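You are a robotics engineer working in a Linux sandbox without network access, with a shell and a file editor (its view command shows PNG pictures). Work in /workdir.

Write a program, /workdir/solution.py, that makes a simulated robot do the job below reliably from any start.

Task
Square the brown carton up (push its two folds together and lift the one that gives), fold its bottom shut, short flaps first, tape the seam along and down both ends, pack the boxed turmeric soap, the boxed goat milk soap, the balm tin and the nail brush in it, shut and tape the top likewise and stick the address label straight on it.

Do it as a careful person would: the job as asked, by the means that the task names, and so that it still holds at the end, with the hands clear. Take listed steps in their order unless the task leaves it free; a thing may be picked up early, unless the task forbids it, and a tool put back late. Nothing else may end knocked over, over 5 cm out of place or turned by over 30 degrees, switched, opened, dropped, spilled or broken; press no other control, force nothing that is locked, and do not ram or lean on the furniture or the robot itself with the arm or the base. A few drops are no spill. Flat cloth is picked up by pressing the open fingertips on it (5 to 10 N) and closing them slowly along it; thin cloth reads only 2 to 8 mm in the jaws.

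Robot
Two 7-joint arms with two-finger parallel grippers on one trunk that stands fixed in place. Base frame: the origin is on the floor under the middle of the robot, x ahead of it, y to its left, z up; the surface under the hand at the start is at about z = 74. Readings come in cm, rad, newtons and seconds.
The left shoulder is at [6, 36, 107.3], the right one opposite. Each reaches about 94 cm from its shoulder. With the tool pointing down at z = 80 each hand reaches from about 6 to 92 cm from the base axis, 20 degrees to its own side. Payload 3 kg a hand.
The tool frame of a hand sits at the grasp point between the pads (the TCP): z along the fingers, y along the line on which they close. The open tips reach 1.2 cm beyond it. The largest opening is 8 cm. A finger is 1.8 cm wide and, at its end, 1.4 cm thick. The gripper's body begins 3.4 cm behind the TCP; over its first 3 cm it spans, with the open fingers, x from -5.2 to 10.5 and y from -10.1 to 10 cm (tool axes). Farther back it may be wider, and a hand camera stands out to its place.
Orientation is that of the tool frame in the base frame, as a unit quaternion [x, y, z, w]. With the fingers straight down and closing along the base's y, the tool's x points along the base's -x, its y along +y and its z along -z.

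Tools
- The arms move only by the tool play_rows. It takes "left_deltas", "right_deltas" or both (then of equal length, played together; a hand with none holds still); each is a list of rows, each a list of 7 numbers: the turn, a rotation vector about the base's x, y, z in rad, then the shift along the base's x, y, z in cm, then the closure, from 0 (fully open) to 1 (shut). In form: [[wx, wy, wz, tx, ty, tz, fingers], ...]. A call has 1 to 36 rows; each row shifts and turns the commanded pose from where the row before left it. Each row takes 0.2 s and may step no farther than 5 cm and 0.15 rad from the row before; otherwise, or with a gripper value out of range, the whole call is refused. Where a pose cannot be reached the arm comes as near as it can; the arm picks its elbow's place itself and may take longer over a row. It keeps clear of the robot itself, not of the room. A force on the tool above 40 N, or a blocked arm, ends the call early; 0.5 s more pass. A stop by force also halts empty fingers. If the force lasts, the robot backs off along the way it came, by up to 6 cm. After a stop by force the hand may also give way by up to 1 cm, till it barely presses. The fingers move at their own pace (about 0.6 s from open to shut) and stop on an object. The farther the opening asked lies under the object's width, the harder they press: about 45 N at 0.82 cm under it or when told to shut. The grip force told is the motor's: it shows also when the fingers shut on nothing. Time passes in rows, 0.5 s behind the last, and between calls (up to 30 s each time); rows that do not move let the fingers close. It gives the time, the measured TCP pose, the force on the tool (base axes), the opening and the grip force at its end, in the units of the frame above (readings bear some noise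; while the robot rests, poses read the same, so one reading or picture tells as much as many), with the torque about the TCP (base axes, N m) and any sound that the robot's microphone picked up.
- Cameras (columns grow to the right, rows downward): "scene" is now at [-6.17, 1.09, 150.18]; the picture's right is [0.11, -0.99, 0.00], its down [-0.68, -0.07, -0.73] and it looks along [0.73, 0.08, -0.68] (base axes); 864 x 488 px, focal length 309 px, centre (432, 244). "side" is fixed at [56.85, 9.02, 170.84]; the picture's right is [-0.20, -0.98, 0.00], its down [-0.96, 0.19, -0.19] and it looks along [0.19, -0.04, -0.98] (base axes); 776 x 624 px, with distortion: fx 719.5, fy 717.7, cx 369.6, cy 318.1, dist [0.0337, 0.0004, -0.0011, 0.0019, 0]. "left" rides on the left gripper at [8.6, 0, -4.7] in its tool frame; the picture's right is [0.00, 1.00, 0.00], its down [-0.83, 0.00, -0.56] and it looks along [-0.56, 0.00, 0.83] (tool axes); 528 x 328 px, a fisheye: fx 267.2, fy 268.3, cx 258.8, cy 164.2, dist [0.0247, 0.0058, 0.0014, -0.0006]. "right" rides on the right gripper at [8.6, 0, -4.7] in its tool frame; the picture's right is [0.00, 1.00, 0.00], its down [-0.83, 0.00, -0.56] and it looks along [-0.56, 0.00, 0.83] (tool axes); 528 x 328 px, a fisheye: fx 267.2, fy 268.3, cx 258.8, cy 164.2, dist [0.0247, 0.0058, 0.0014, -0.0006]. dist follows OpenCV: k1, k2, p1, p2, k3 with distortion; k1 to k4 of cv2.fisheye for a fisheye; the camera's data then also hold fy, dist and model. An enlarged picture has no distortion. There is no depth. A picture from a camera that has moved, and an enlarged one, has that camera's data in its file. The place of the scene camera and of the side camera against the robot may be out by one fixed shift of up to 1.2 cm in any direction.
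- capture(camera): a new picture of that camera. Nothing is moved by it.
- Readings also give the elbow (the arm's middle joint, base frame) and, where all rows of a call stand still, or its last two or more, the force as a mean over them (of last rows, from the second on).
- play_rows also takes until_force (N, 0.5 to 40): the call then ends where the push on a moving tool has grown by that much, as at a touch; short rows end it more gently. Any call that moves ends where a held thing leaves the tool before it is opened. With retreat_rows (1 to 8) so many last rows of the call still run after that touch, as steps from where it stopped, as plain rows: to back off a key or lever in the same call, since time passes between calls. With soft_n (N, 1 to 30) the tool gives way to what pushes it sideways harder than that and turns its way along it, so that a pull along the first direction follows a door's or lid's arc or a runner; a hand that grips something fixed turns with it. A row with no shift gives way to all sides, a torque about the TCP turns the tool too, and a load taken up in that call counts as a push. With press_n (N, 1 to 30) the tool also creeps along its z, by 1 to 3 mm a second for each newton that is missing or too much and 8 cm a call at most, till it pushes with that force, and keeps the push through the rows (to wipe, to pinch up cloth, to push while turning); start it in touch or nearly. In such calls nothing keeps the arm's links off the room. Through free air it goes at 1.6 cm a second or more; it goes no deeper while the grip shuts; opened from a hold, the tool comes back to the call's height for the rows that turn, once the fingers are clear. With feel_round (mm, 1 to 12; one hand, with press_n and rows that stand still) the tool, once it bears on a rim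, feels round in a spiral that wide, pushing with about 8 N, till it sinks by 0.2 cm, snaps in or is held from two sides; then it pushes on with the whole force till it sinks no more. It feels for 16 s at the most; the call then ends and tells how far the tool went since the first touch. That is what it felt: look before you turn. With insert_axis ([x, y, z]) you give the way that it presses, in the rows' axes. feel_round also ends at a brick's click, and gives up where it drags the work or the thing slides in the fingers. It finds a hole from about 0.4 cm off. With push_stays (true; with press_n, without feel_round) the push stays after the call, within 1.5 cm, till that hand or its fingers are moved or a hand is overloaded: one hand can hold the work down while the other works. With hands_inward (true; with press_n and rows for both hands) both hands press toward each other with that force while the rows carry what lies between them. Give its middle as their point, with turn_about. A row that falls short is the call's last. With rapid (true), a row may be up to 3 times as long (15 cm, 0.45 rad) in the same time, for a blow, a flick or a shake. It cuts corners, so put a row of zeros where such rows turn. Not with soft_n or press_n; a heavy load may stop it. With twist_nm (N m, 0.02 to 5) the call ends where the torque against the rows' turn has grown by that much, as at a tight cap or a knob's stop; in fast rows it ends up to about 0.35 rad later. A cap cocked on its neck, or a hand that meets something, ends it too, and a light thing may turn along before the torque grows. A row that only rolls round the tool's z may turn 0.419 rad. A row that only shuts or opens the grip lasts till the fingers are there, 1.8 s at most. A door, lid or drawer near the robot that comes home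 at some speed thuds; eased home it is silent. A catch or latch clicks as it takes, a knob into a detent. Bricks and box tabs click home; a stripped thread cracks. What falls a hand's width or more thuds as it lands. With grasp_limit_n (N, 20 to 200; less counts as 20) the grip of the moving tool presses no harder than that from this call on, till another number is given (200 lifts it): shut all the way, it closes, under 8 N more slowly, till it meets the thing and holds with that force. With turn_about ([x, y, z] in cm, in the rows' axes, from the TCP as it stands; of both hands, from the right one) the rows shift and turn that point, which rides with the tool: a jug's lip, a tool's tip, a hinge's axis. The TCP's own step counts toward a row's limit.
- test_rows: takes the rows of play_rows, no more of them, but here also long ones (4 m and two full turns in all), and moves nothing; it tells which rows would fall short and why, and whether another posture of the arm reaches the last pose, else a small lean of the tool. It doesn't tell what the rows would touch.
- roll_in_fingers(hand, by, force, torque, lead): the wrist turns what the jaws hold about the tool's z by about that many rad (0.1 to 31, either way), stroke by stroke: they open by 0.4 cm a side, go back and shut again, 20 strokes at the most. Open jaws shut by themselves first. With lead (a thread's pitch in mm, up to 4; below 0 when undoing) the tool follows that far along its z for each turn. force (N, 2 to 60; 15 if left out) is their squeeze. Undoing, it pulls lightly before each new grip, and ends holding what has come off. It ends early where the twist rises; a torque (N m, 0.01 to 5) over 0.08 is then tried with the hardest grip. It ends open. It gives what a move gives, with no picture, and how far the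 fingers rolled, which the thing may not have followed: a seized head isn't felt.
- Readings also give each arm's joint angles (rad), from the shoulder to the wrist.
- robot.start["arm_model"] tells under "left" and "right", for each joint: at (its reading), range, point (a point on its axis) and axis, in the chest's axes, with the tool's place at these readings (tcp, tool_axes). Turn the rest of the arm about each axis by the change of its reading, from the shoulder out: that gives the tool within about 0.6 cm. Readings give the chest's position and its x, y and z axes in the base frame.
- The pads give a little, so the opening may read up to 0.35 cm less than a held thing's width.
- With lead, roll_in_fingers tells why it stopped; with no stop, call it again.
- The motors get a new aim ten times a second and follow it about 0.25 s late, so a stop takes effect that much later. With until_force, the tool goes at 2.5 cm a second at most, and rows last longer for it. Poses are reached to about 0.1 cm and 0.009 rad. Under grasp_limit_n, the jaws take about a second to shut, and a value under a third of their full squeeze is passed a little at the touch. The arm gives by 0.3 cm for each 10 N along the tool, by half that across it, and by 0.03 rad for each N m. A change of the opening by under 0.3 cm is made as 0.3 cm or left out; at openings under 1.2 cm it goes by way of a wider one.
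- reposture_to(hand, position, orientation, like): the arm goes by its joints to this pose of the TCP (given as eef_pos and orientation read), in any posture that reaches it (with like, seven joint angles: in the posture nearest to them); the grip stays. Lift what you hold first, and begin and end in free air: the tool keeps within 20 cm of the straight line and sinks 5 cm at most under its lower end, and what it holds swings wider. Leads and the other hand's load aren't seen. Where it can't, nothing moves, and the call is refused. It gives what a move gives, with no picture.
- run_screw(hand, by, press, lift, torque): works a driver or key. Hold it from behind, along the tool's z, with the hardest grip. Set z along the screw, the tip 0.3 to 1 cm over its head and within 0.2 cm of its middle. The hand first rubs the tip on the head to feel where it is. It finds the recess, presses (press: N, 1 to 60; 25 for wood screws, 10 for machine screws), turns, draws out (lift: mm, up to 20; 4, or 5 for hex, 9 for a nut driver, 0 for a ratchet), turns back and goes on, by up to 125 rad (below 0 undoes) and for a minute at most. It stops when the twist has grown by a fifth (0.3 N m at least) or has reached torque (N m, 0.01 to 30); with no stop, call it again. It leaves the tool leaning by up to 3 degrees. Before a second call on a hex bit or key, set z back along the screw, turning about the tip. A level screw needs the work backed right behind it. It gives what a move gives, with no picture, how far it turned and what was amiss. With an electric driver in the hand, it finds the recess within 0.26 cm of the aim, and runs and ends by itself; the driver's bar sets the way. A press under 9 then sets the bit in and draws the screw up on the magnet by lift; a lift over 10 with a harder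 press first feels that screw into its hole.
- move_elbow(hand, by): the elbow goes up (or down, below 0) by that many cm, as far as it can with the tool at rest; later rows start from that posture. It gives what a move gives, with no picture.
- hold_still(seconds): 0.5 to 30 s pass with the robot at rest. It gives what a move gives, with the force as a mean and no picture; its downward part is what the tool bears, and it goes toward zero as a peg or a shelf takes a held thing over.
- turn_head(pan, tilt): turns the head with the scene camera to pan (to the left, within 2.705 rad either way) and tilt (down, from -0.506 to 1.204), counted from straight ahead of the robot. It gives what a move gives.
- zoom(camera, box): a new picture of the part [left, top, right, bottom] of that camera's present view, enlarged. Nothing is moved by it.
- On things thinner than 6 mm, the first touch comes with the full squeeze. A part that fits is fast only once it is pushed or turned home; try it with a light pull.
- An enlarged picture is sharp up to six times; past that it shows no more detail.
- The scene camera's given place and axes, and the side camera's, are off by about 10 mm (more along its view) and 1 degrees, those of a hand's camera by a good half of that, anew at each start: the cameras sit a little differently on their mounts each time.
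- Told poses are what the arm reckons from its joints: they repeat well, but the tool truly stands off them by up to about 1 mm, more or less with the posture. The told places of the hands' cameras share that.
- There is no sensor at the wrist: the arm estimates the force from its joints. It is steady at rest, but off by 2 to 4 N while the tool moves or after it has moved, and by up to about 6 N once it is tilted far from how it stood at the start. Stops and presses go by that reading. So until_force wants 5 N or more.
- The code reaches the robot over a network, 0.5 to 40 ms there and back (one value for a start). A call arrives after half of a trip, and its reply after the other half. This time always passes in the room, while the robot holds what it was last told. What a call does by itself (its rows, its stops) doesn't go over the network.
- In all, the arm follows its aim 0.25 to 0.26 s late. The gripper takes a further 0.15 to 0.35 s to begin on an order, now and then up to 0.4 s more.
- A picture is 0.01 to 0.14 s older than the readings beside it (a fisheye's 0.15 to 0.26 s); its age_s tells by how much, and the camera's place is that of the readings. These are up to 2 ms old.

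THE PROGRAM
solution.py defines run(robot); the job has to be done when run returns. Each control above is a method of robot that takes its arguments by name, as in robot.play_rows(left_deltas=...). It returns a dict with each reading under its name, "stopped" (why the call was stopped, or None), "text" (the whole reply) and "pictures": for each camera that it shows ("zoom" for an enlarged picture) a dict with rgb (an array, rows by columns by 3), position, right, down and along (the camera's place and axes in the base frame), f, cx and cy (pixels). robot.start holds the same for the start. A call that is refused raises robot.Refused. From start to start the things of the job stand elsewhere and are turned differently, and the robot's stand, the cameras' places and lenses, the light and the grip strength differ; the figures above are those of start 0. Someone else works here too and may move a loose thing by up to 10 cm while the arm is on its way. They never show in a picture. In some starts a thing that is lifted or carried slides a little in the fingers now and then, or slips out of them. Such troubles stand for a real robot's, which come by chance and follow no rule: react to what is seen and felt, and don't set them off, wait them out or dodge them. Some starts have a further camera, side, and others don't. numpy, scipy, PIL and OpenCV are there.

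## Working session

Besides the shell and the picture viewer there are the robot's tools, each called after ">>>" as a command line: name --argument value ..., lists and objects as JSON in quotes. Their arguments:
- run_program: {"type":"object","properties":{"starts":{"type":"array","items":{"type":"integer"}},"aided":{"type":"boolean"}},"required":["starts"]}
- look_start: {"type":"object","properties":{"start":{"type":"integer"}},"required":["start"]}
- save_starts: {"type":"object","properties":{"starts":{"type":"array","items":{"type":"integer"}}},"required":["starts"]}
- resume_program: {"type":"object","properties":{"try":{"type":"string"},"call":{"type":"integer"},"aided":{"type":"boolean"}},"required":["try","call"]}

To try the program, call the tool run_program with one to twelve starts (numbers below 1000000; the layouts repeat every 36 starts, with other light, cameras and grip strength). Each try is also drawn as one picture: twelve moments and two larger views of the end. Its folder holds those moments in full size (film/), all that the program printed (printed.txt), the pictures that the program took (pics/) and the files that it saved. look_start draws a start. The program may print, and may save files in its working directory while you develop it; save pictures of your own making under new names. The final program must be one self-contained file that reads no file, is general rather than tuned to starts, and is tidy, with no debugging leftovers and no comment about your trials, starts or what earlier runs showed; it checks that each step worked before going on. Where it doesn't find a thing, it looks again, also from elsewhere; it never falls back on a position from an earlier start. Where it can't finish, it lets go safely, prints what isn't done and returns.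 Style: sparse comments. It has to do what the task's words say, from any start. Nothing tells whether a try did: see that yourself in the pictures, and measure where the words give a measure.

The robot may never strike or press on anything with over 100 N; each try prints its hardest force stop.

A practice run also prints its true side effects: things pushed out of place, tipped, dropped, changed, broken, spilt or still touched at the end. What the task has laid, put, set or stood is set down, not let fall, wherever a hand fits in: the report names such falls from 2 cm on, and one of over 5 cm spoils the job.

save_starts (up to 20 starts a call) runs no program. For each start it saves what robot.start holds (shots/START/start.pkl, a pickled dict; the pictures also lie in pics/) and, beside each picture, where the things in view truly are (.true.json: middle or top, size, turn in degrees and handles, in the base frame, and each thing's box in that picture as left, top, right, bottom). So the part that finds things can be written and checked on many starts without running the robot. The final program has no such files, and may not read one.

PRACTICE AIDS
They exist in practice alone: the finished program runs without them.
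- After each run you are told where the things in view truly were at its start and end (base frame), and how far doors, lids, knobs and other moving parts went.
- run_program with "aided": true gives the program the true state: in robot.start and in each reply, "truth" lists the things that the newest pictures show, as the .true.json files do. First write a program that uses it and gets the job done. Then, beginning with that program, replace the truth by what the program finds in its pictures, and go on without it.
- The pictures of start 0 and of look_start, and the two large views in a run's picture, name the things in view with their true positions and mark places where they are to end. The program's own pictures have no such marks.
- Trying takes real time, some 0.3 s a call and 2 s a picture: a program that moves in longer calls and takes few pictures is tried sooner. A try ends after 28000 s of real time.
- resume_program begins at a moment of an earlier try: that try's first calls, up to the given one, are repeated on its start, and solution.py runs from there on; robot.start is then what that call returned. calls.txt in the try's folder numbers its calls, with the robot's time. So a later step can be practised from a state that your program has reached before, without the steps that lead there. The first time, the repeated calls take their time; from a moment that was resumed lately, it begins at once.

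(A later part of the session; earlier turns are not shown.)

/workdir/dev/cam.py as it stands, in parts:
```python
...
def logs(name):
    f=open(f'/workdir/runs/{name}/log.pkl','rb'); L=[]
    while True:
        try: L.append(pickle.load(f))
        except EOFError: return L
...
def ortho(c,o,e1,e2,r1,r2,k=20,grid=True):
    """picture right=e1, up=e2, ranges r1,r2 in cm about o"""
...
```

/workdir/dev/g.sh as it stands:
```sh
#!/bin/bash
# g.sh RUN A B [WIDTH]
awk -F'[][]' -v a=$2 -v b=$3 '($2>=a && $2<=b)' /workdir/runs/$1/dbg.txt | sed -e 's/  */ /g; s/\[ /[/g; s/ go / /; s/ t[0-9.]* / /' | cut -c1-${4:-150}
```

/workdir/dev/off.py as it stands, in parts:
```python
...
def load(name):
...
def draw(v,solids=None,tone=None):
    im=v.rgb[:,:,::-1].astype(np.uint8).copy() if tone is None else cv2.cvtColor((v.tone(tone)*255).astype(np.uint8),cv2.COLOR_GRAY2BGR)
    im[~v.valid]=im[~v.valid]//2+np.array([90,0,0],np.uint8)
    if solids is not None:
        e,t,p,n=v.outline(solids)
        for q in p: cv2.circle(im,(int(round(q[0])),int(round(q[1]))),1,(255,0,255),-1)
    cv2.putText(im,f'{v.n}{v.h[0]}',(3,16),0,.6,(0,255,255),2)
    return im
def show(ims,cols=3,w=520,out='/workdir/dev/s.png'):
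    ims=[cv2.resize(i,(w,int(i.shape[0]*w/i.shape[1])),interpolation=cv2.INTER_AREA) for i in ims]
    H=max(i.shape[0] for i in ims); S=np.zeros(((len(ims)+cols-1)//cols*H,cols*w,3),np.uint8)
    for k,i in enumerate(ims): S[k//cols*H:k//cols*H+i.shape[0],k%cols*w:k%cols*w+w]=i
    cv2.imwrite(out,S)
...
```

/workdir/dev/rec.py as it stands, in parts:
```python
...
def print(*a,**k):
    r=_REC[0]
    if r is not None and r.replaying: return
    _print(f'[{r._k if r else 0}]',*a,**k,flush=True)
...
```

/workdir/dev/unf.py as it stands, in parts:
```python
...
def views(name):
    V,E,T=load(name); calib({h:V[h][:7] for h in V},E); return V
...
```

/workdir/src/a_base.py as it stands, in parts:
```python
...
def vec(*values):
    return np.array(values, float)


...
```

View /workdir/dev/s.png

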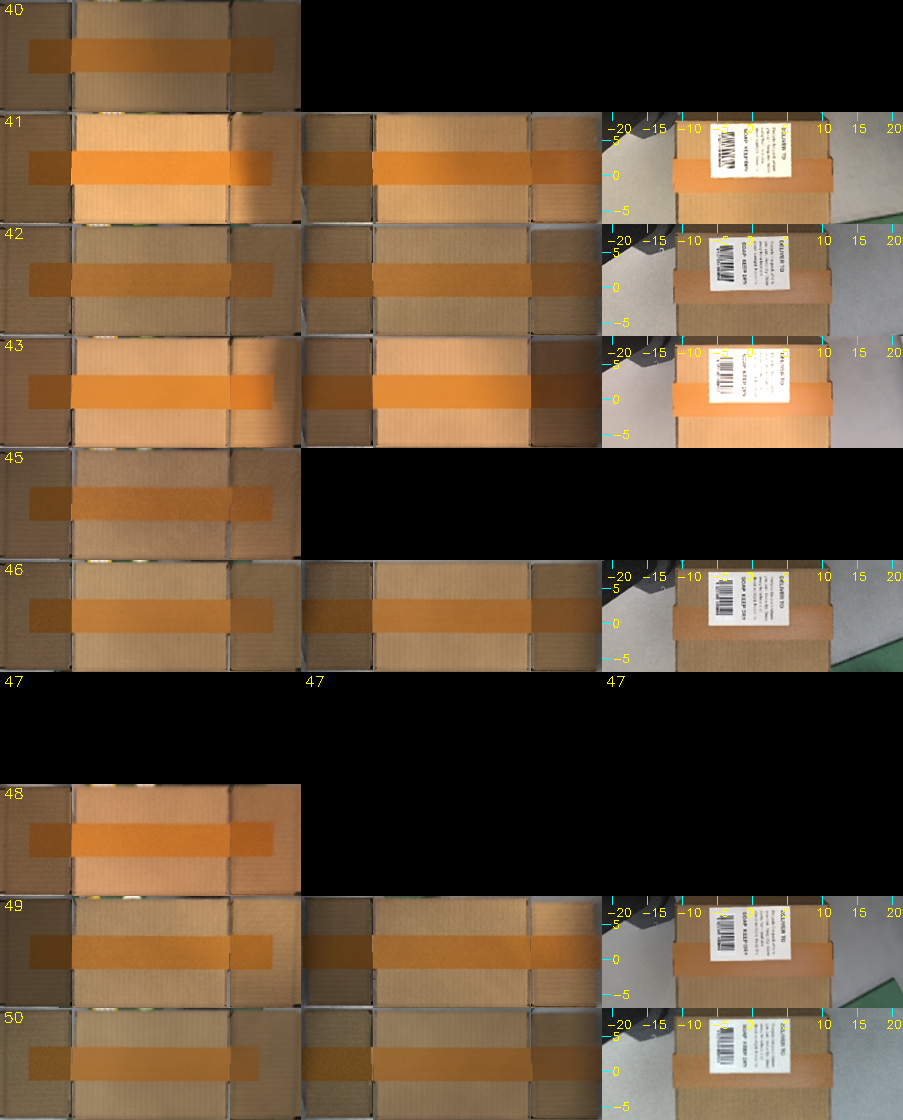

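View /workdir/runs/072_start45/film.png

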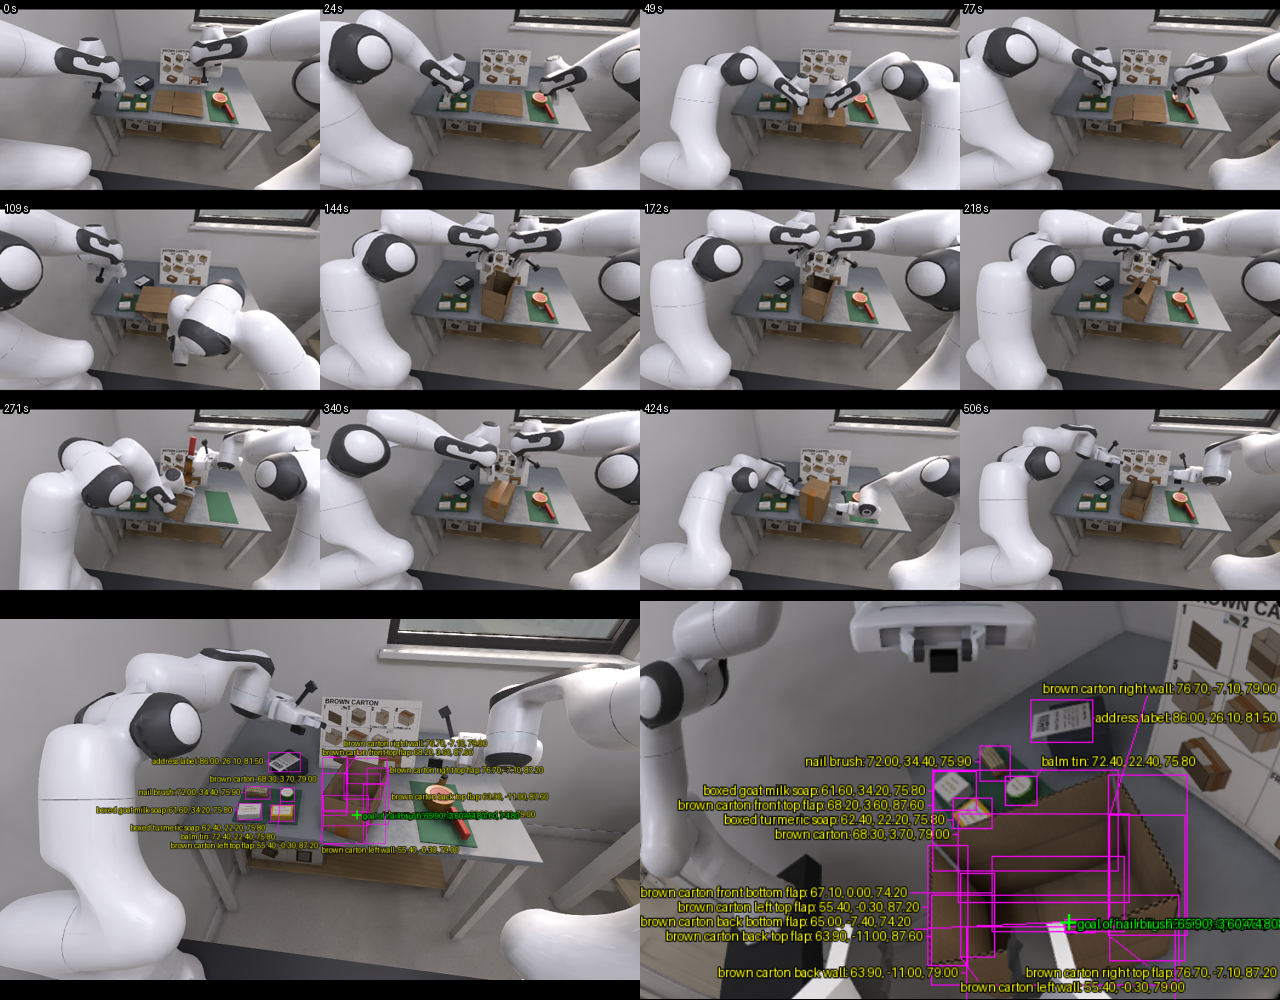

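```bash
cd /workdir && dev/g.sh 072_start47 149 200 190 | cut -c1-200 | head -44; python3 - <<'E'
import glob,json,pickle
import numpy as np
rows=[]
for d in sorted(glob.glob('/workdir/shots/*'),key=lambda s:int(s.split('/')[-1])):
    T={}
    for f in glob.glob(d+'/**/*.true.json',recursive=True):
        j=json.load(open(f)); j=j if isinstance(j,list) else j.get('things',j)
        for t in j: T[t['name']]=t
    l=T.get('address label'); 
    print(d.split('/')[-1], l and (l.get('centre'),l.get('yaw')), end=' | ')
print([k for k in T])
E
```

```text
[149] take_gun:1025 r [74.39 -36.29 95.94] F[-2 -2 2] w8.0 M[0.1 -0.1 -0.2]
[151] SEE take_gun:1025 gun [69.68 -39.36 8.36] 0.99 | TRUE [73.6, -37.0, 77.4] yaw 8.0 tilt 0 [[64.6, -40.0, 77.4]]
[152] take_gun:1026 r [69.52 -39.2 84.39] F[-1 -3 2] w6.39 M[0.2 0. -0.1]
[154] FIT take_gun:1027 [69.62 -39.33 8.39] 0.78
[155] lift:997 r [69.37 -39.26 77.58] F[1 -3 1] w6.39
[156] lift:999 r [69.38 -39.27 77.58] F[2 -4 1] w2.2
[157] lift:1001 r [69.4 -39.29 81.48] F[0 -3 -4] w2.2
[158] fetch_gun:1041 r [77.62 -24.44 116.86] F[0 0 -4] w2.2 M[0. 0.3 -0.4]
[159] find_box:687 l [68.07 4.77 107.44] F[2 1 0] w0.0 e29
[161] SEE find_box:687 standing [65.14 -3.53 -17.75 90.36 75.33 74.81 51.12 50.44] 0.89 | TRUE mid [65.2 -3.5 86.4] front [67.6, 3.8, 86.4] yaw 162.0 tilt 90 th 89.6 kB50 fB50 fT1 lB91 lT0 r
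[162] fetch_gun:1044 l [70.34 -7.92 125.92] F[0 0 0] w8.0 e26
[163] fetch_gun:1044 l [70.84 -10.79 129.99] F[-1 0 0] w8.0 e25
[165] SEE held_gun [-0.33 0.16 0.35] 0.81 | TRUE [4.89 -0.06 0.14] [-4.42 1.67 0.15] 58.0 91
[166] lay_strip:1088 l [63.3 -3.38 103.56] F[0 -2 0] w8.0 e26
[167] lay_strip:1088 l [62.56 -2.68 100.95] F[-1 1 2] w8.0 e26
[168] lay_strip:1089 l [62.54 -2.79 92.73] F[0 0 21] w7.9 e22
[169] lay_strip:1090 r [83.71 -9.63 106.04] F[0 0 1] w0.0 M[0. 0.3 -0.4] >> heard: thud stopped in row 18 (right hand): the held thing left the tool; the commanded pose is now the measured o
[170] meet_wall:1061 r [82.66 -9.29 105.53] F[2 0 1] w0.0 M[0. 0.3 -0.1]
[171] meet_wall:1061 r [82.42 -9.23 105.54] F[1 -1 0] w0.0 M[0.1 0.3 -0.2]
[172] meet_wall:1061 r [82.11 -9.07 105.54] F[0 -1 1] w0.0 M[0.1 0.2 -0.2]
[173] meet_wall:1061 r [81.93 -9.03 105.5 ] F[0 -1 0] w0.0 M[0.1 0.2 -0.2]
[174] meet_wall:1061 r [81.68 -8.97 105.54] F[0 0 0] w0.0 M[0.2 0.2 -0.2]
[175] meet_wall:1061 r [81.4 -8.84 105.56] F[1 -1 0] w0.0 M[0.2 0.2 -0.1]
[176] meet_wall:1061 r [81.2 -8.77 105.54] F[1 0 1] w0.0 M[0. 0.3 -0.1]
[177] meet_wall:1061 r [80.95 -8.74 105.53] F[1 -1 1] w0.0 M[0. 0.2 -0.2]
[178] meet_wall:1061 r [80.7 -8.62 105.48] F[1 -1 1] w0.0 M[0. 0.3 -0.1]
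[179] meet_wall:1061 r [80.51 -8.53 105.59] F[2 0 1] w0.0 M[0. 0.3 -0.1]
[180] meet_wall:1061 r [80.24 -8.47 105.56] F[1 -1 1] w0.0 M[0. 0.2 -0.2]
[180] MISHAP the tape gun does not meet the wall ['tape:1122', 'lay_strip:1092', 'meet_wall:1065'] None
[181] let_go:650 r [80.22 -8.45 115.39] F[1 0 1] w0.0
[182] let_go:648 l [62.48 -2.91 93.27] F[0 2 8] w8.0 e22
[183] let_go:649 l [59.76 -1.86 96.7 ] F[1 -1 2] w8.0 e24
[184] let_go:650 l [59.75 -1.84 107.87] F[1 0 0] w8.0 e29
[185] put_back:1016 r [80.24 -8.46 115.38] F[1 -1 1] w6.35
[186] find_box:687 l [62.04 0.05 107.64] F[0 0 0] w0.0 e28 r [75.33 -9.36 113.12] F[1 0 1] w0.0
[187] find_box:687 l [64.25 1.95 107.31] F[0 0 2] w0.0 e28 r [70.56 -10.25 111.07] F[2 0 1] w0.0
[188] find_box:687 l [66.59 3.76 107.08] F[0 0 -1] w0.0 e27 r [65.69 -11.22 108.82] F[1 -2 0] w0.0
[189] find_box:687 l [68.02 5.07 106.84] F[0 1 1] w0.0 e27 r [62.42 -11.76 107.44] F[1 -2 1] w0.0
[192] SEE find_box:687 standing [63.89 -3.09 -17.28 90.7 72.86 78.27 52.76 52.55] 0.92 | TRUE mid [63.9 -3.1 86.4] front [66.3, 4.2, 86.4] yaw 163.0 tilt 90 th 89.1 kB53 kT1 fB53 fT1 lB91 lT
[193] take_gun:1025 r [74.61 -36.1 95.97] F[-2 -2 2] w7.97 M[0.1 -0.2 -0.3]
[195] SEE take_gun:1025 gun [51.43 -48.65 -90. ] 0.00 | TRUE 
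[196] take_gun:1025 r [66.2 -41.22 103.84] F[-1 -2 0] w7.97 M[0.1 -0.1 -0.1]
[198] SEE take_gun:1025 gun [88.56 -8.77 -81.71] 0.14 | TRUE 
[199] take_gun:1025 r [71.78 -35.35 106.26] F[-1 -2 1] w7.97 M[0.2 0. -0.2]
0 ([84.7, 22.2, 81.5], -94.0) | 1 ([85.9, 24.2, 81.5], -81.0) | 2 ([84.3, 21.9, 81.5], -100.0) | 3 ([84.8, 22.2, 81.5], -96.0) | 4 ([85.6, 22.8, 81.5], -84.0) | 5 ([86.0, 21.9, 81.5], -82.0) | 6 ([87.1, 24.7, 81.5], -96.0) | 7 ([84.9, 23.3, 81.5], -97.0) | 8 ([86.3, 23.6, 81.5], -95.0) | 9 ([85.9, 26.1, 81.5], -126.0) | 10 ([87.0, 22.5, 81.5], -85.0) | 11 ([85.4, 24.4, 81.5], -97.0) | 12 ([84.9, 21.2, 81.5], -102.0) | 13 ([88.0, 23.2, 81.5], -71.0) | 14 ([85.3, 23.3, 81.5], -112.0) | 15 ([88.0, 26.1, 81.5], -118.0) | 16 ([87.3, 24.5, 81.5], -100.0) | 17 ([86.2, 23.9, 81.5], -90.0) | 18 ([86.7, 24.6, 81.5], -95.0) | 19 ([88.1, 23.6, 81.5], -73.0) | 20 ([89.0, 25.1, 81.5], -108.0) | 21 ([87.8, 22.9, 81.5], -95.0) | 22 ([84.9, 22.8, 81.5], -108.0) | 23 ([86.4, 24.9, 81.5], -90.0) | 24 ([84.0, 21.2, 81.5], -90.0) | 25 ([86.5, 24.1, 81.5], -94.0) | 26 ([88.2, 23.1, 81.5], -93.0) | 27 ([85.9, 22.0, 81.5], -101.0) | 28 ([86.3, 21.2, 81.5], -100.0) | 29 ([88.3, 25.2, 81.5], -97.0) | 30 ([85.9, 23.1, 81.5], -96.0) | 31 ([84.1, 24.5, 81.5], -88.0) | 32 ([86.0, 24.4, 81.5], -81.0) | 33 ([84.7, 24.9, 81.5], -101.0) | 34 ([85.4, 24.5, 81.5], -90.0) | 35 ([85.4, 24.5, 81.5], -90.0) | ['brown carton', 'boxed turmeric soap', 'brown carton inside', 'boxed goat milk soap', 'balm tin', 'nail brush', 'address label', 'brown carton back bottom flap', 'brown carton right bottom flap', 'brown carton back wall', 'brown carton front bottom flap', 'brown carton back top flap', 'goods mat', 'brown carton left bottom flap', 'brown carton left wall', 'red tape gun']
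```

View /workdir/runs/072_start47/film.png

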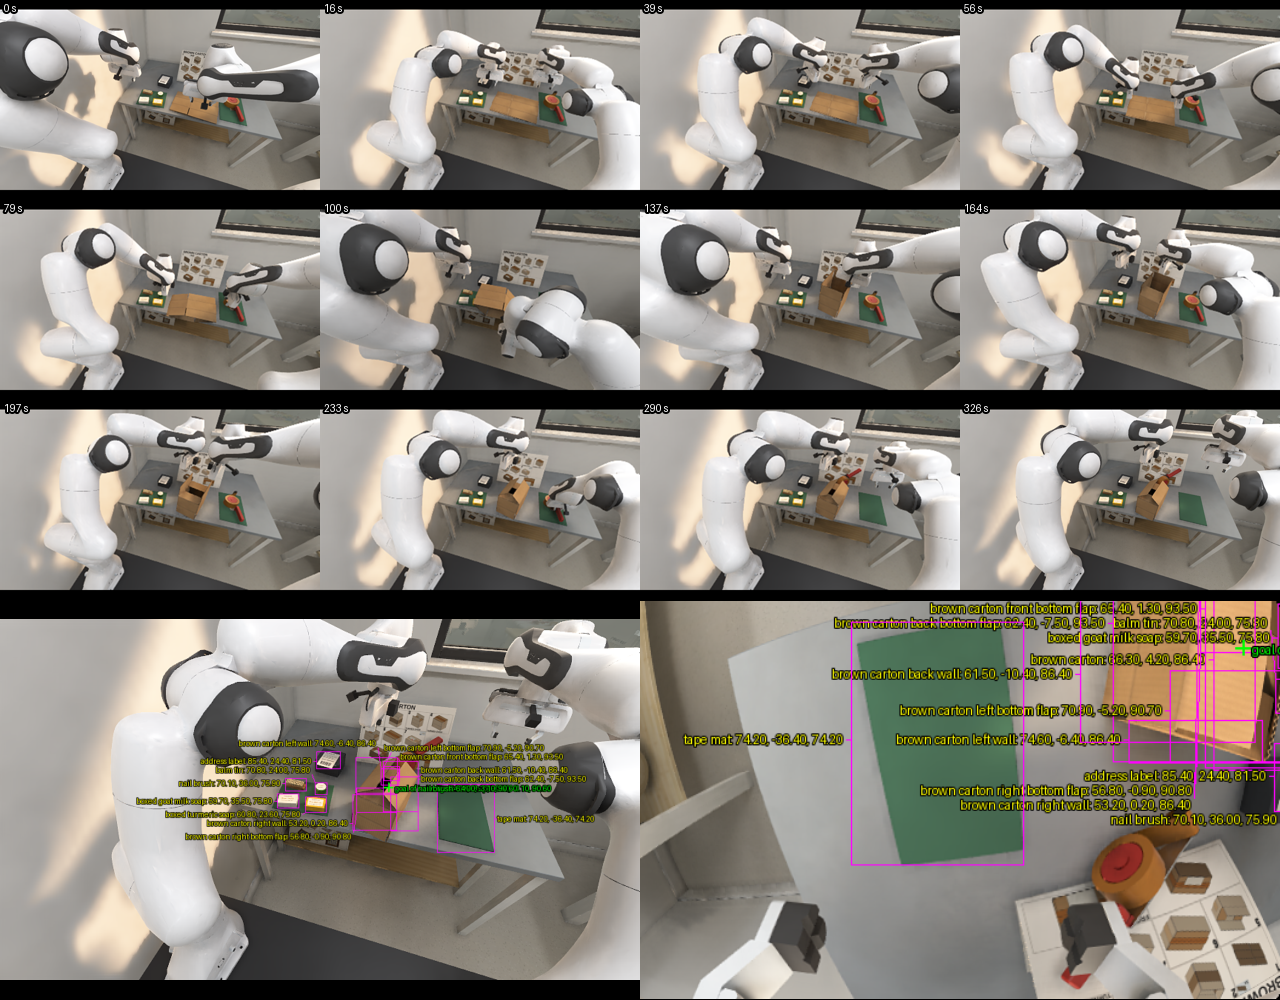

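```bash
cd /workdir && python3 - <<'E'
import sys,glob,os; sys.path.insert(0,'dev')
import cam
for d in sorted(glob.glob('runs/*')):
    n=d.split('/')[-1]
    if not os.path.exists(d+'/calls.txt'): continue
    if not os.path.exists(d+'/log.pkl'): continue
    try: L=cam.logs(n)
    except Exception as e: print(n,'ERR'); continue
    for i,(nm,kw,r) in enumerate(L[1:],1):
        if isinstance(r,dict) and ('left the tool' in (r.get('stopped') or '') or 'thud' in r['text']):
            h='left' if 'left_deltas' in kw and 'right_deltas' not in kw else 'right'
            print(n,i,r['t'],h,r[h+'_eef_pos'],r[h+'_width'],'thud' in r['text'],(r['stopped'] or '')[:60], len(kw.get(h+'_deltas',[])))
E
sed -n 1,3p runs/072_start47/calls.txt | cut -c1-200; grep -n "^ *169" runs/072_start47/calls.txt | cut -c1-300
```

```text
064_start21 177 348.3 right [60.53, -13.02, 86.16] 3.6 True  35
069_start21 180 273.6 left [65.51, 5.02, 97.05] 3.94 True  13
069_start26 184 290.0 left [64.22, 4.8, 96.96] 3.98 True  11
069_start3 249 388.7 left [62.98, 13.33, 96.94] 4.0 True  8
069_start30 175 280.0 left [65.21, 4.72, 97.0] 4.01 True  12
072_start47 169 260.5 right [83.71, -9.63, 106.04] 0.0 True stopped in row 18 (right hand): the held thing left the tool 18
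1 1.6 s play_rows
2 2.6 s hold_still
3 2.6 s capture
169:169 260.5 s play_rows
```

```bash
cd /workdir && cat dev/kin.py dev/cam.py dev/elb.py dev/stop.py | head -150
```

```text
import numpy as np, pickle
from scipy.spatial.transform import Rotation as Rot
def rv2m(v):
    t=np.sqrt(v@v)
    if t<1e-12: return np.eye(3)
    k=v/t; K=np.array([[0,-k[2],k[1]],[k[2],0,-k[0]],[-k[1],k[0],0]])
    return np.eye(3)+np.sin(t)*K+(1-np.cos(t))*K@K
def m2rv(R):
    v=np.array([R[2,1]-R[1,2],R[0,2]-R[2,0],R[1,0]-R[0,1]])/2; s=np.sqrt(v@v); c=(np.trace(R)-1)/2
    if s<1e-6: return v if c>0 else Rot.from_matrix(R).as_rotvec()
    return v/s*np.arctan2(s,c)
class Arm:
    def __init__(s,m,chest=(0,0,107.3)):
        s.at=np.array(m['at']); s.lim=np.array(m['range']); s.pt=np.array(m['point'])+chest
        s.ax=np.array(m['axis']); s.ax/=np.linalg.norm(s.ax,axis=1)[:,None]
        s.tcp=np.array(m['tcp'])+chest; s.R0=Rot.from_matrix(np.array(m['tool_axes']).T).as_matrix()
    def fk(s,q):
        R=np.eye(3); t=np.zeros(3); P=np.zeros((7,3)); Ax=np.zeros((7,3))
        for i in range(7):
            P[i]=R@s.pt[i]+t; Ax[i]=R@s.ax[i]
            Q=rv2m(s.ax[i]*(q[i]-s.at[i])); t=R@(s.pt[i]-Q@s.pt[i])+t; R=R@Q
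        return R@s.tcp+t,R@s.R0,P,Ax
    def ik(s,p,R,q,n=60,null=0.0,pref=None):
        q=np.array(q,float); mid=s.lim.mean(1); half=(s.lim[:,1]-s.lim[:,0])/2
        for it in range(n):
            t,Q,P,Ax=s.fk(q)
            e=np.r_[(p-t)/30,m2rv(R@Q.T)]
            J=np.vstack([np.cross(Ax,t-P).T/30,Ax.T])
            en=np.linalg.norm(e)
            if en<3e-4 and (null==0 or it>n*0.6): break
            Ji=J.T@np.linalg.inv(J@J.T+(1e-3+0.02*min(en,1)**2)*np.eye(6))
            dq=Ji@e
            if null and it<n*0.6:
                u=(q-mid)/half; g=-u**5*2 if pref is None else pref-q
                dq+=null*(g-Ji@(J@g))
            dq*=min(1,0.4/max(np.abs(dq).max(),1e-9))
            q=np.clip(q+dq,s.lim[:,0],s.lim[:,1])
        t,Q,P,Ax=s.fk(q)
        return q,np.linalg.norm(p-t)+30*np.linalg.norm(m2rv(R@Q.T))
    def margin(s,q):
        m=np.minimum(q-s.lim[:,0],s.lim[:,1]-q); m[3]=min(q[3]-0.467,s.lim[3,1]-q[3]); return m
def arms(st=None):
    if st is None: st=pickle.load(open('/workdir/shots/0/start.pkl','rb'))
    return {h:Arm(st['arm_model'][h]) for h in ('left','right')}
def follow(arm,q,poses,null=0.15,step=6):
    """walks poses [(p,R)], gives list of (q,err)"""
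    out=[]; p0,R0=arm.fk(q)[:2]
    for p,R in [x[:2] for x in poses]:
        rv=m2rv(R@R0.T); n=int(max(np.linalg.norm(p-p0)/step,np.linalg.norm(rv)/0.25))+1; worst=0; mm=9
        for k in range(1,n+1):
            q,e=arm.ik(p0+(p-p0)*k/n,rv2m(rv*k/n)@R0,q,n=20,null=null); worst=max(worst,e); mm=min(mm,arm.margin(q).min())
        out.append((q,worst,mm)); p0,R0=p,R
    return out
def report(arm,q,poses,tag=''):
    o=follow(arm,q,poses)
    for i,(q,e,m) in enumerate(o):
        P=arm.fk(q)[2]; print(tag,i,q.round(2),'err %.1f marg %.2f'%(e,m),'elb',P[3].round(0),'wr',P[5].round(0))
    return o[-1][0]
import numpy as np, cv2, json, pickle
def load(png):
    c=json.load(open(png[:-4]+'.json'))
    for k in ('position','right','down','along','dist'):
        if k in c: c[k]=np.array(c[k],float)
    c['rgb']=cv2.imread(png)[:,:,::-1].copy(); return c
def logs(name):
    f=open(f'/workdir/runs/{name}/log.pkl','rb'); L=[]
    while True:
        try: L.append(pickle.load(f))
        except EOFError: return L
def project(c,P):
    d=np.asarray(P,float)-c['position']; z=np.maximum(d@c['along'],1e-3); x=d@c['right']/z; y=d@c['down']/z
    if c.get('model')=='fisheye':
        r=np.maximum(np.hypot(x,y),1e-9); t=np.arctan(r); k=c['dist']; t2=t*t
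        s=t*(1+t2*(k[0]+t2*(k[1]+t2*(k[2]+t2*k[3]))))/r; x,y=x*s,y*s
    elif 'dist' in c:
        k=c['dist']; r2=x*x+y*y; s=1+r2*(k[0]+r2*(k[1]+r2*k[4]))
        x,y=x*s+2*k[2]*x*y+k[3]*(r2+2*x*x),y*s+k[2]*(r2+2*y*y)+2*k[3]*x*y
    return np.stack([c['cx']+c['f']*x,c['cy']+c.get('fy',c['f'])*y],-1)
def ray(c,u,v):
    d=c['along']+c['right']*(u-c['cx'])/c['f']+c['down']*(v-c['cy'])/c['f']; return d/np.linalg.norm(d)
def hit(c,u,v,z):
    d=ray(c,u,v); return c['position']+d*(z-c['position'][2])/d[2]
def ortho(c,o,e1,e2,r1,r2,k=20,grid=True):
    """picture right=e1, up=e2, ranges r1,r2 in cm about o"""
    a=np.arange(r1[0]*k,r1[1]*k)/k; b=np.arange(r2[1]*k,r2[0]*k,-1)/k
    P=np.asarray(o,float)+a[None,:,None]*np.asarray(e1,float)+b[:,None,None]*np.asarray(e2,float)
    uv=project(c,P).astype(np.float32); im=cv2.remap(c['rgb'][:,:,::-1].copy(),uv[...,0],uv[...,1],cv2.INTER_CUBIC)
    if grid:
        g=im.copy(); st=1 if k>=25 else 2 if k>=12 else 5
        for i in range(int(np.ceil(r1[0]/st))*st,int(r1[1])+1,st):
            x=int((i-r1[0])*k); cv2.line(g,(x,0),(x,im.shape[0]),(255,255,0),1)
        for i in range(int(np.ceil(r2[0]/st))*st,int(r2[1])+1,st):
            y=int((r2[1]-i)*k); cv2.line(g,(0,y),(im.shape[1],y),(255,255,0),1)
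        im=cv2.addWeighted(im,.75,g,.25,0)
        for i in range(int(np.ceil(r1[0]/st))*st,int(r1[1])+1,st): cv2.putText(im,str(i),(int((i-r1[0])*k)-6,12),0,.38,(0,255,255),1)
        for i in range(int(np.ceil(r2[0]/st))*st,int(r2[1])+1,st): cv2.putText(im,str(i),(1,int((r2[1]-i)*k)+4),0,.38,(0,255,255),1)
    return im
import sys,pickle,numpy as np
np.set_printoptions(precision=2,suppress=True,linewidth=200)
def logs(n):
    f=open(f'/workdir/runs/{n}/log.pkl','rb'); L=[]
    while True:
        try: L.append(pickle.load(f))
        except EOFError: return L
if __name__=='__main__':
    L=logs(sys.argv[1]); h=sys.argv[2]; a,b=int(sys.argv[3]),int(sys.argv[4]); last=None
    for i,(n,kw,r) in enumerate(L[1:],1):
        if a<=i<=b and isinstance(r,dict) and h+'_elbow' in r:
            e=np.array(r[h+'_elbow'])
            if last is None or np.abs(e-last).max()>2:
                print(i,n[:5],np.round(r[h+'_eef_pos']),'elb',e.round(),np.array(r[h+'_joint angles'])); last=e
_at=Job.attempt
class _End(BaseException): pass
def _at2(self,step):
    _at(self,step)
    if step.__name__==_STOP and not _REC[0].replaying: raise _End
Job.attempt=_at2
_run=run
def run(robot):
    try: _run(robot)
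    except _End: pass
```

```bash
cd /workdir && cat > dev/t.py <<'E'
import sys; sys.path.insert(0,'/workdir/dev')
from unf import *
V=views('072_start47')
A=sorted(V['left']+V['right'],key=lambda v:v.n)
print([(v.n,v.h[0]) for v in A])
ims=[draw(v) for v in A if v.n in (165,191,192,195,198,201)]
v=[v for v in A if v.n==198][0]
ims.append(ortho(v,vec(0,0,74),0,(70,110),(-25,10),14))
v=[v for v in A if v.n==195][0]
ims.append(ortho(v,vec(0,0,74),0,(70,110),(-25,10),14))
show(ims,2,600)
E
python3 dev/t.py; python3 - <<'E'
import sys; sys.path.insert(0,'/workdir/dev')
import cam
L=cam.logs('072_start47')
print(L[169][2]['text']); print(L[169][2].get('truth'))
E
```

```text
[(3, 'l'), (6, 'r'), (11, 'l'), (12, 'r'), (16, 'l'), (17, 'r'), (22, 'l'), (23, 'r'), (26, 'l'), (27, 'r'), (32, 'l'), (33, 'r'), (40, 'l'), (41, 'r'), (45, 'l'), (46, 'r'), (49, 'l'), (50, 'r'), (58, 'l'), (59, 'r'), (75, 'l'), (76, 'r'), (91, 'l'), (105, 'l'), (106, 'r'), (114, 'l'), (115, 'r'), (123, 'l'), (124, 'r'), (134, 'l'), (135, 'r'), (147, 'l'), (148, 'r'), (151, 'r'), (154, 'r'), (161, 'l'), (165, 'l'), (191, 'l'), (192, 'r'), (195, 'r'), (198, 'r'), (201, 'r'), (209, 'l'), (210, 'r'), (213, 'r'), (216, 'r'), (219, 'r')]
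t: 260.5
left_eef_pos: [62.48, -2.9, 93.28]
left_orientation: [0.149, 0.939, -0.05, 0.306]
left_force: [0.1, 1.9, 8.0]
left_ft_torque: [-0.19, 0.18, -0.01]
left_width: 8.0
left_gripper_force: 0.0
left_joint angles: [0.855, 0.463, -0.321, 2.051, -0.616, 0.051, 0.902]
left_elbow: [21.79, 21.78, 132.09]
right_eef_pos: [83.71, -9.63, 106.04]
right_orientation: [0.586, 0.401, 0.556, -0.432]
right_force: [-0.4, -0.2, 1.0]
right_ft_torque: [0.05, 0.26, -0.38]
right_width: 0.0
right_gripper_force: 29.1
right_joint angles: [0.204, 0.777, -0.098, 1.349, 1.862, 1.225, 1.045]
right_elbow: [33.6, -31.11, 124.11]
right joints allow a turn about the tool's z of: [1.047, -4.712]
chest position: [-0.01, 0.01, 107.3]
chest axes: [[1.0, 0.0, 0.0001], [0.0, 1.0, 0.0], [-0.0001, 0.0, 1.0]]
head pan, tilt: [0.283, 0.778]
heard: thud
stopped in row 18 (right hand): the held thing left the tool; the commanded pose is now the measured one
[{'name': 'brown carton', 'centre': [67.6, 3.7, 86.4], 'size': [22.0, 9.6, 0.4], 'yaw': 162.0, 'tilt': 90, 'foot_top_z': [81.6, 91.2]}, {'name': 'boxed turmeric soap', 'centre': [60.8, 23.6, 75.8], 'size': [8.0, 5.6, 2.6], 'yaw': -82.0, 'tilt': 0, 'foot_top_z': [74.5, 77.1]}, {'name': 'brown carton inside', 'top': [65.2, -3.6, 90.6], 'size': [20.8, 13.8], 'yaw': 162.0}, {'name': 'boxed goat milk soap', 'centre': [59.7, 35.5, 75.8], 'size': [8.0, 5.6, 2.6], 'yaw': -77.0, 'tilt': 0, 'foot_top_z': [74.5, 77.1]}, {'name': 'balm tin', 'centre': [70.8, 24.0, 75.8], 'size': [5.4, 5.4, 2.6], 'yaw': -85.0, 'tilt': 0, 'foot_top_z': [74.5, 77.1]}, {'name': 'nail brush', 'centre': [70.1, 36.0, 75.9], 'size': [9.2, 3.6, 2.9], 'yaw': -91.0, 'tilt': 0, 'foot_top_z': [74.5, 77.4]}, {'name': 'address label', 'centre': [85.4, 24.4, 81.5], 'size': [7.6, 11.4, 0.0], 'yaw': -97.0,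 'tilt': 0, 'foot_top_z': [81.4, 81.6]}, {'name': 'brown carton back bottom flap', 'centre': [63.9, -7.3, 91.8], 'handles': [[61.4, -3.4, 92.2]], 'moves': 'turns', 'axis': [-0.95, 0.31, 0.0], 'pivot': [62.7, -10.8, 91.2], 'now': 81.6, 'shut_open': [90.0, 0.0]}, {'name': 'brown carton front bottom flap', 'centre': [66.4, 0.1, 91.7], 'handles': [[68.9, -3.8, 92.0]], 'moves': 'turns', 'axis': [0.95, -0.31, 0.0], 'pivot': [67.6, 3.7, 91.2], 'now': 83.1, 'shut_open': [90.0, 0.0]}, {'name': 'brown carton left bottom flap', 'centre': [72.2, -5.8, 90.7], 'handles': [[68.6, -7.1, 90.7]], 'moves': 'turns', 'axis': [-0.32, -0.95, 0.0], 'pivot': [75.8, -7.0, 90.8], 'now': 91.3, 'shut_open': [90.0, 0.0]}, {'name': 'brown carton back wall', 'centre': [62.7, -10.8, 86.4], 'moves': 'turns', 'axis': [0.0, 0.0, 1.0], 'pivot': [52.3, -7.3, 86.4], 'now': 90.5, 'shut_open': [90.0, 0.0]}, {'name': 'brown carton left wall', 'centre': [75.8, -7.0, 86.4], 'moves': 'turns', 'axis': [0.0, 0.0, 1.0], 'pivot': [73.3, -14.1, 86.4], 'now': 89.5, 'shut_open': [90.0, 0.0]}, {'name': 'brown carton back top flap', 'centre': [62.8, -10.8, 77.8], 'handles': [[62.8, -10.8, 74.8]], 'moves': 'turns', 'axis': [0.95, -0.31, 0.0], 'pivot': [62.7, -10.8, 81.6], 'now': 0.8, 'shut_open': [90.0, 0.0]}, {'name': 'brown carton front top flap', 'centre': [67.5, 3.7, 77.8], 'handles': [[67.5, 3.7, 74.8]], 'moves': 'turns', 'axis': [-0.95, 0.31, 0.0], 'pivot': [67.6, 3.7, 81.6], 'now': 0.6, 'shut_open': [90.0, 0.0]}, {'name': 'brown carton left top flap', 'centre': [75.8, -7.0, 78.2], 'handles': [[75.8, -7.0, 75.2]], 'moves': 'turns', 'axis': [0.32, 0.95, 0.0], 'pivot': [75.8, -7.0, 82.0], 'now': -0.5, 'shut_open': [90.0, 0.0]}, {'name': 'red tape gun', 'centre': [97.2, -14.0, 81.7], 'size': [30.7, 12.5, 5.8], 'yaw': 125.0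, 'tilt': 90, 'foot_top_z': [69.4, 94.0], 'handles': [[101.7, -20.2, 87.3]]}]
```

View /workdir/dev/s.png

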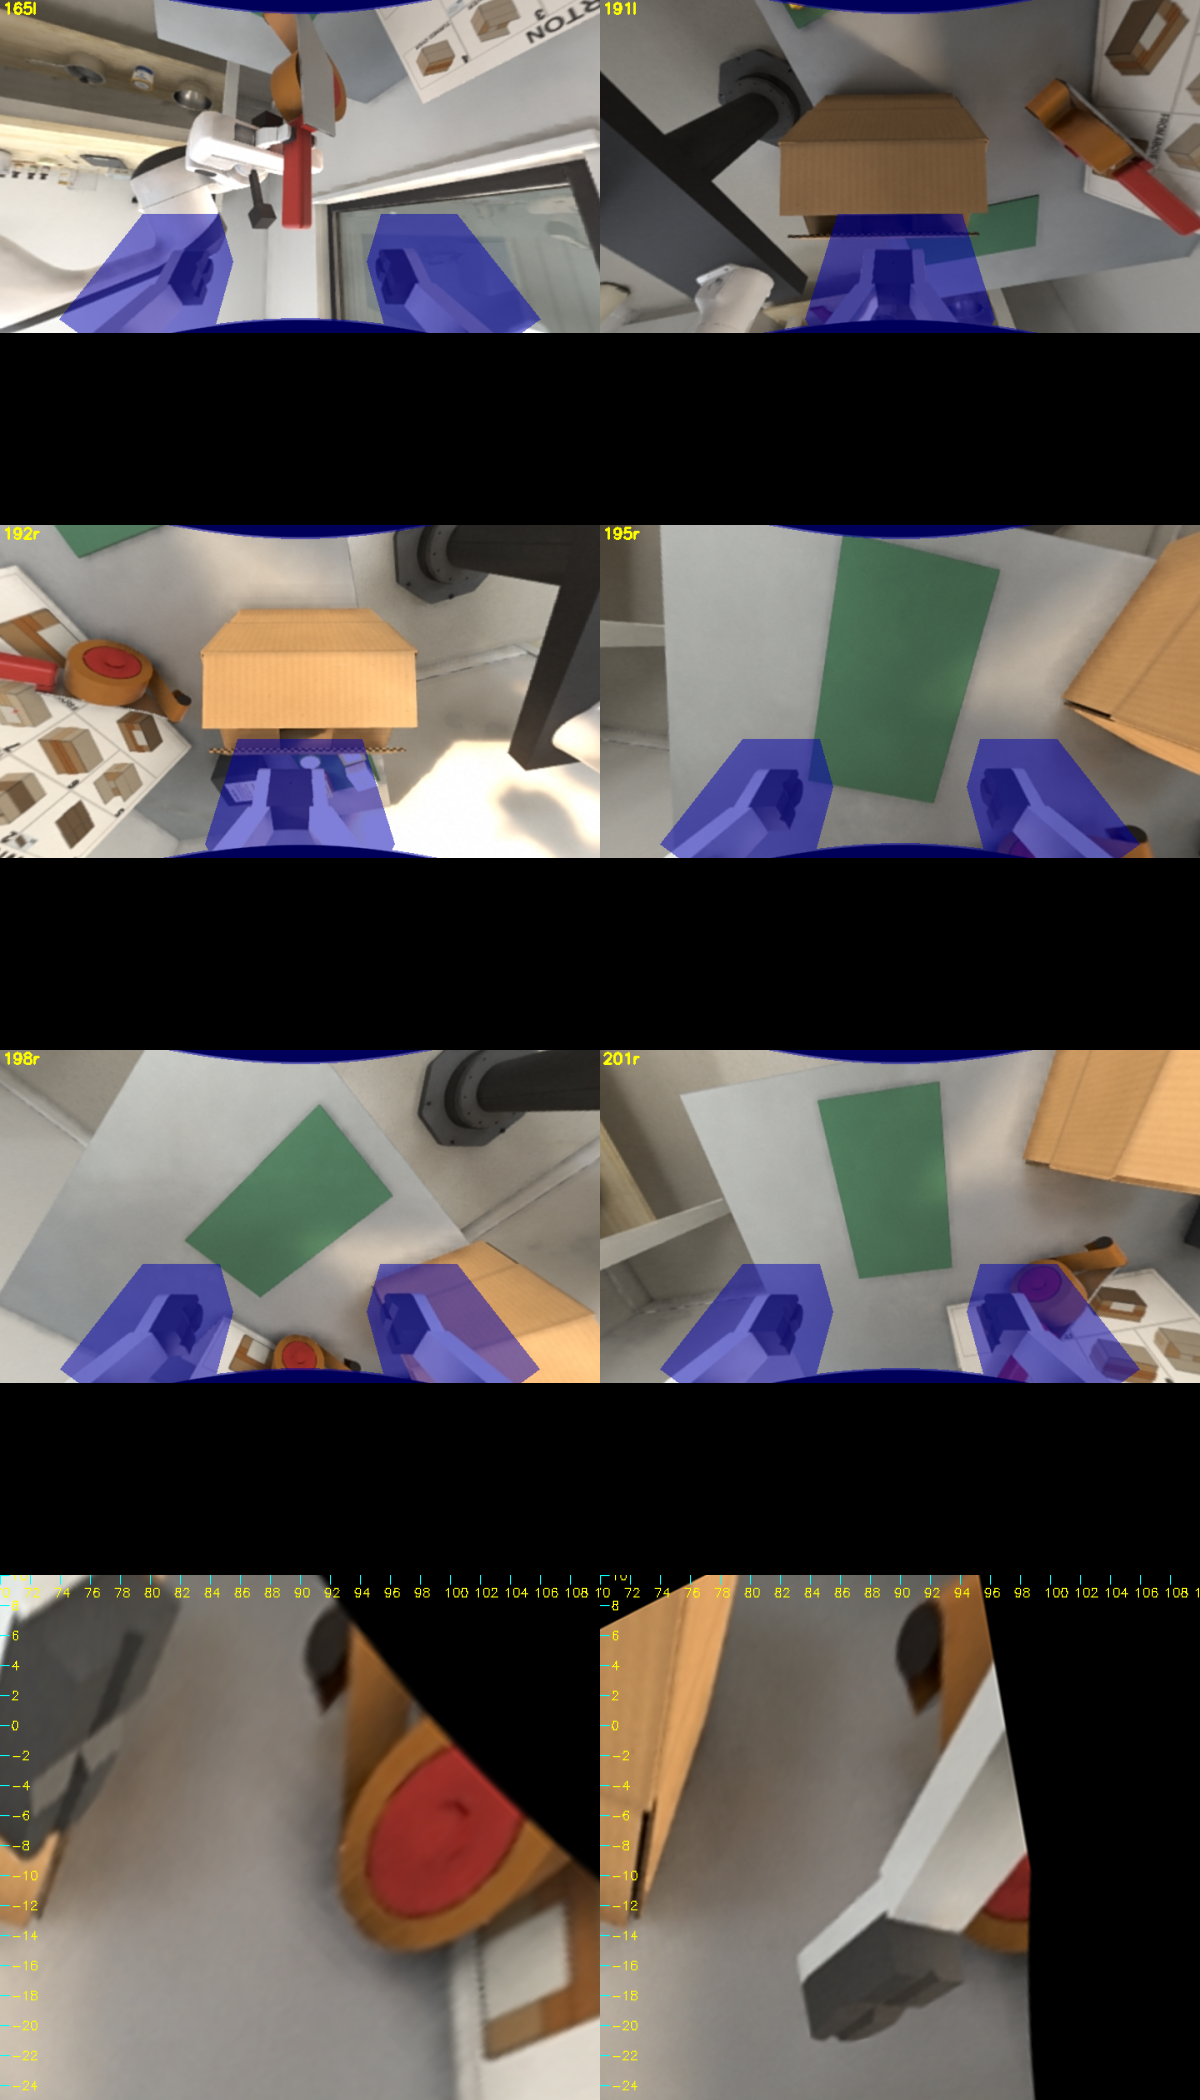

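```bash
cd /workdir && cat > dev/moved.py <<'E'
import sys,glob,os; sys.path.insert(0,'/workdir/dev')
import cam,numpy as np
for d in sorted(sum((glob.glob(f'/workdir/runs/{a}*') for a in sys.argv[1:]),[])):
    n=d.split('/')[-1]; L=cam.logs(n); last={}; out=[]; gf=0
    for i,e in enumerate(L):
        r=e if i==0 else e[2]
        if not isinstance(r,dict): continue
        gf=max(gf,r.get('right_gripper_force',0))
        hands=[np.array(r.get(h+'_eef_pos',[0,0,0])) for h in ('left','right')]
        for t in r.get('truth') or []:
            k=t['name']
            if 'centre' not in t or k.startswith('brown carton '): continue
            p=np.array(t['centre'])
            if k in last and np.linalg.norm(p-last[k][0])>0.6 and abs(p[2]-last[k][0][2])<0.3 and p[2]<(75.5 if k=='brown carton' else 82) and not (k=='brown carton' and i>52):
                out.append(f"{k.split()[-2]}@{last[k][1]}-{i}:{np.round(p-last[k][0],1)[:2]}")
            last[k]=p,i
    print(n,'grip',gf,' '.join(out))
E
python3 dev/moved.py 070 072; for s in 41 42 43 46 49 50; do echo $s; grep -E "SEE held|lift:" runs/072_start$s/dbg.txt | sed -e 's/  */ /g; s/ go / /' | grep -E "SEE|lift:100[1-9]" | awk '{ if ($2=="SEE") print "  ", $0; else printf "%s ", $NF}' | cut -c1-140; echo; done
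```

```text
070_start21 grip 28.6 turmeric@296-297:[-0.5 -1.2] milk@322-323:[-0.3 -1.2]
070_start26 grip 40.7 turmeric@299-300:[-0.3 -1.2] milk@324-325:[-0.4 -1.1] nail@361-362:[-1.8 -0.4] nail@362-363:[-4.4 -1. ]
070_start3 grip 25.8 brown@50-51:[-7.1  0.3] turmeric@295-296:[-0.3 -1.1] milk@321-322:[-0.4 -1.1]
072_start40 grip 29.5 brown@50-51:[-9.  -0.2] address@274-275:[0.9 1. ]
072_start41 grip 38.6 turmeric@292-293:[-0.4 -1. ] milk@318-319:[-0.5 -1.1]
072_start42 grip 27.8 brown@49-50:[-12.    3.2] brown@50-51:[-0.6  0.1] turmeric@290-291:[-0.4 -1.1] milk@316-317:[-0.4 -1.1]
072_start43 grip 37.8 brown@51-52:[-6.2  4.2] turmeric@292-293:[-0.3 -1.1] milk@318-319:[-0.3 -1.2]
072_start45 grip 36.6 brown@50-51:[-9.4 -0.5]
072_start46 grip 35.9 turmeric@294-295:[-0.3 -1.1] milk@320-321:[-0.4 -1.2]
072_start47 grip 40.5 
072_start48 grip 28.7 brown@50-51:[-9.2 -0.3] address@232-233:[0.9 1.1]
072_start49 grip 40.8 brown@50-51:[-6.7  1.9] turmeric@298-299:[-0.3 -1.2] milk@324-325:[-0.4 -1.2]
072_start50 grip 29.0 turmeric@297-298:[-0.3 -1. ] milk@323-324:[-0.2 -1.3]
41
w2.2    [165] SEE held_gun [0.02 0.12 1.12] 0.85 | TRUE [ 5.32 -0.02 -0.01] [-4.08 1.72 0.12] 71.0 90
e33 e37 e39 e37 w2.2    [441] SEE held_gun [-0.03 0.18 0.92] 0.80 | TRUE [ 5.3 -0.01 0.11] [-4.1 1.78 0.15] 54.0 91
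   [522] SEE held_label [-0.05 0.48 0.92 -7.26] 0.81 | TRUE [0.19 0.81 5.42] [0.19 0.81 5.42] -111.0 51

42
w2.2    [159] SEE held_gun [-0.1 0.1 1.59] 0.82 | TRUE [ 5.08 0.02 -0. ] [-4.32 1.75 0.08] 66.0 90
e33 e39 e35 e34 w2.2    [435] SEE held_gun [-0.17 0.13 0.4 ] 0.82 | TRUE [ 4.98 -0.05 0.15] [-4.42 1.7 0.27] 78.0 90
   [514] SEE held_label [-0.2 0.55 0.82 -6.98] 0.79 | TRUE [-0.14 0.88 5.56] [-0.14 0.88 5.56] -107.0 51

43
w2.19    [161] SEE held_gun [ 0.1 0.1 -0.08] 0.79 | TRUE [ 5.31 -0.01 0.1 ] [-3.99 1.64 0.15] 104.0 90
e34 e38 e40 e37 w2.19    [439] SEE held_gun [-0.22 0.24 -0.11] 0.76 | TRUE [ 5.04 -0.11 0.25] [-4.26 1.63 0.26] 84.0 90
   [520] SEE held_label [-0.12 0.59 -0.03 -6.91] 0.79 | TRUE [0.18 0.86 5.52] [0.18 0.86 5.52] -105.0 51

46
w2.21    [165] SEE held_gun [0.05 0.14 0.81] 0.83 | TRUE [ 5.27 -0.06 0.08] [-4.14 1.65 0.15] 47.0 91
e35 e39 e40 e37 w2.21    [444] SEE held_gun [-0.2 0.19 0.69] 0.83 | TRUE [ 4.98 -0. 0.06] [-4.31 1.71 0.13] 95.0 91
   [523] SEE held_label [-0.03 0.91 0.53 -8.27] 0.86 | TRUE [0.26 0.87 5.79] [0.26 0.87 5.79] -109.0 51

49
w2.21    [161] SEE held_gun [-0.06 0.18 0.78] 0.81 | TRUE [5.2 0.01 0.09] [-4.11 1.75 0.12] 29.0 90
e32 e38 e37 e38 w2.21    [449] SEE held_gun [-0.23 0.13 0.32] 0.82 | TRUE [ 5.11 0.01 -0.03] [-4.3 1.74 -0.05] 47.0 90
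   [524] SEE held_label [-0.06 0.3 1.86 -5.64] 0.81 | TRUE [0.04 0.91 5.29] [0.04 0.91 5.29] -108.0 51

50
w2.21    [164] SEE held_gun [-0.21 0.36 -0.29] 0.81 | TRUE [ 5.24 -0.03 0.07] [-4.07 1.69 0.06] -30.0 90
e33 e40 e36 e36 w2.21    [444] SEE held_gun [-0.46 0.19 0.05] 0.82 | TRUE [ 5.08 -0.12 0.06] [-4.32 1.65 0.03] 18.0 90
   [532] SEE held_label [-0.12 0.6 0.8 -7.49] 0.76 | TRUE [0.12 0.79 5.42] [0.12 0.79 5.42] -106.0 51
```

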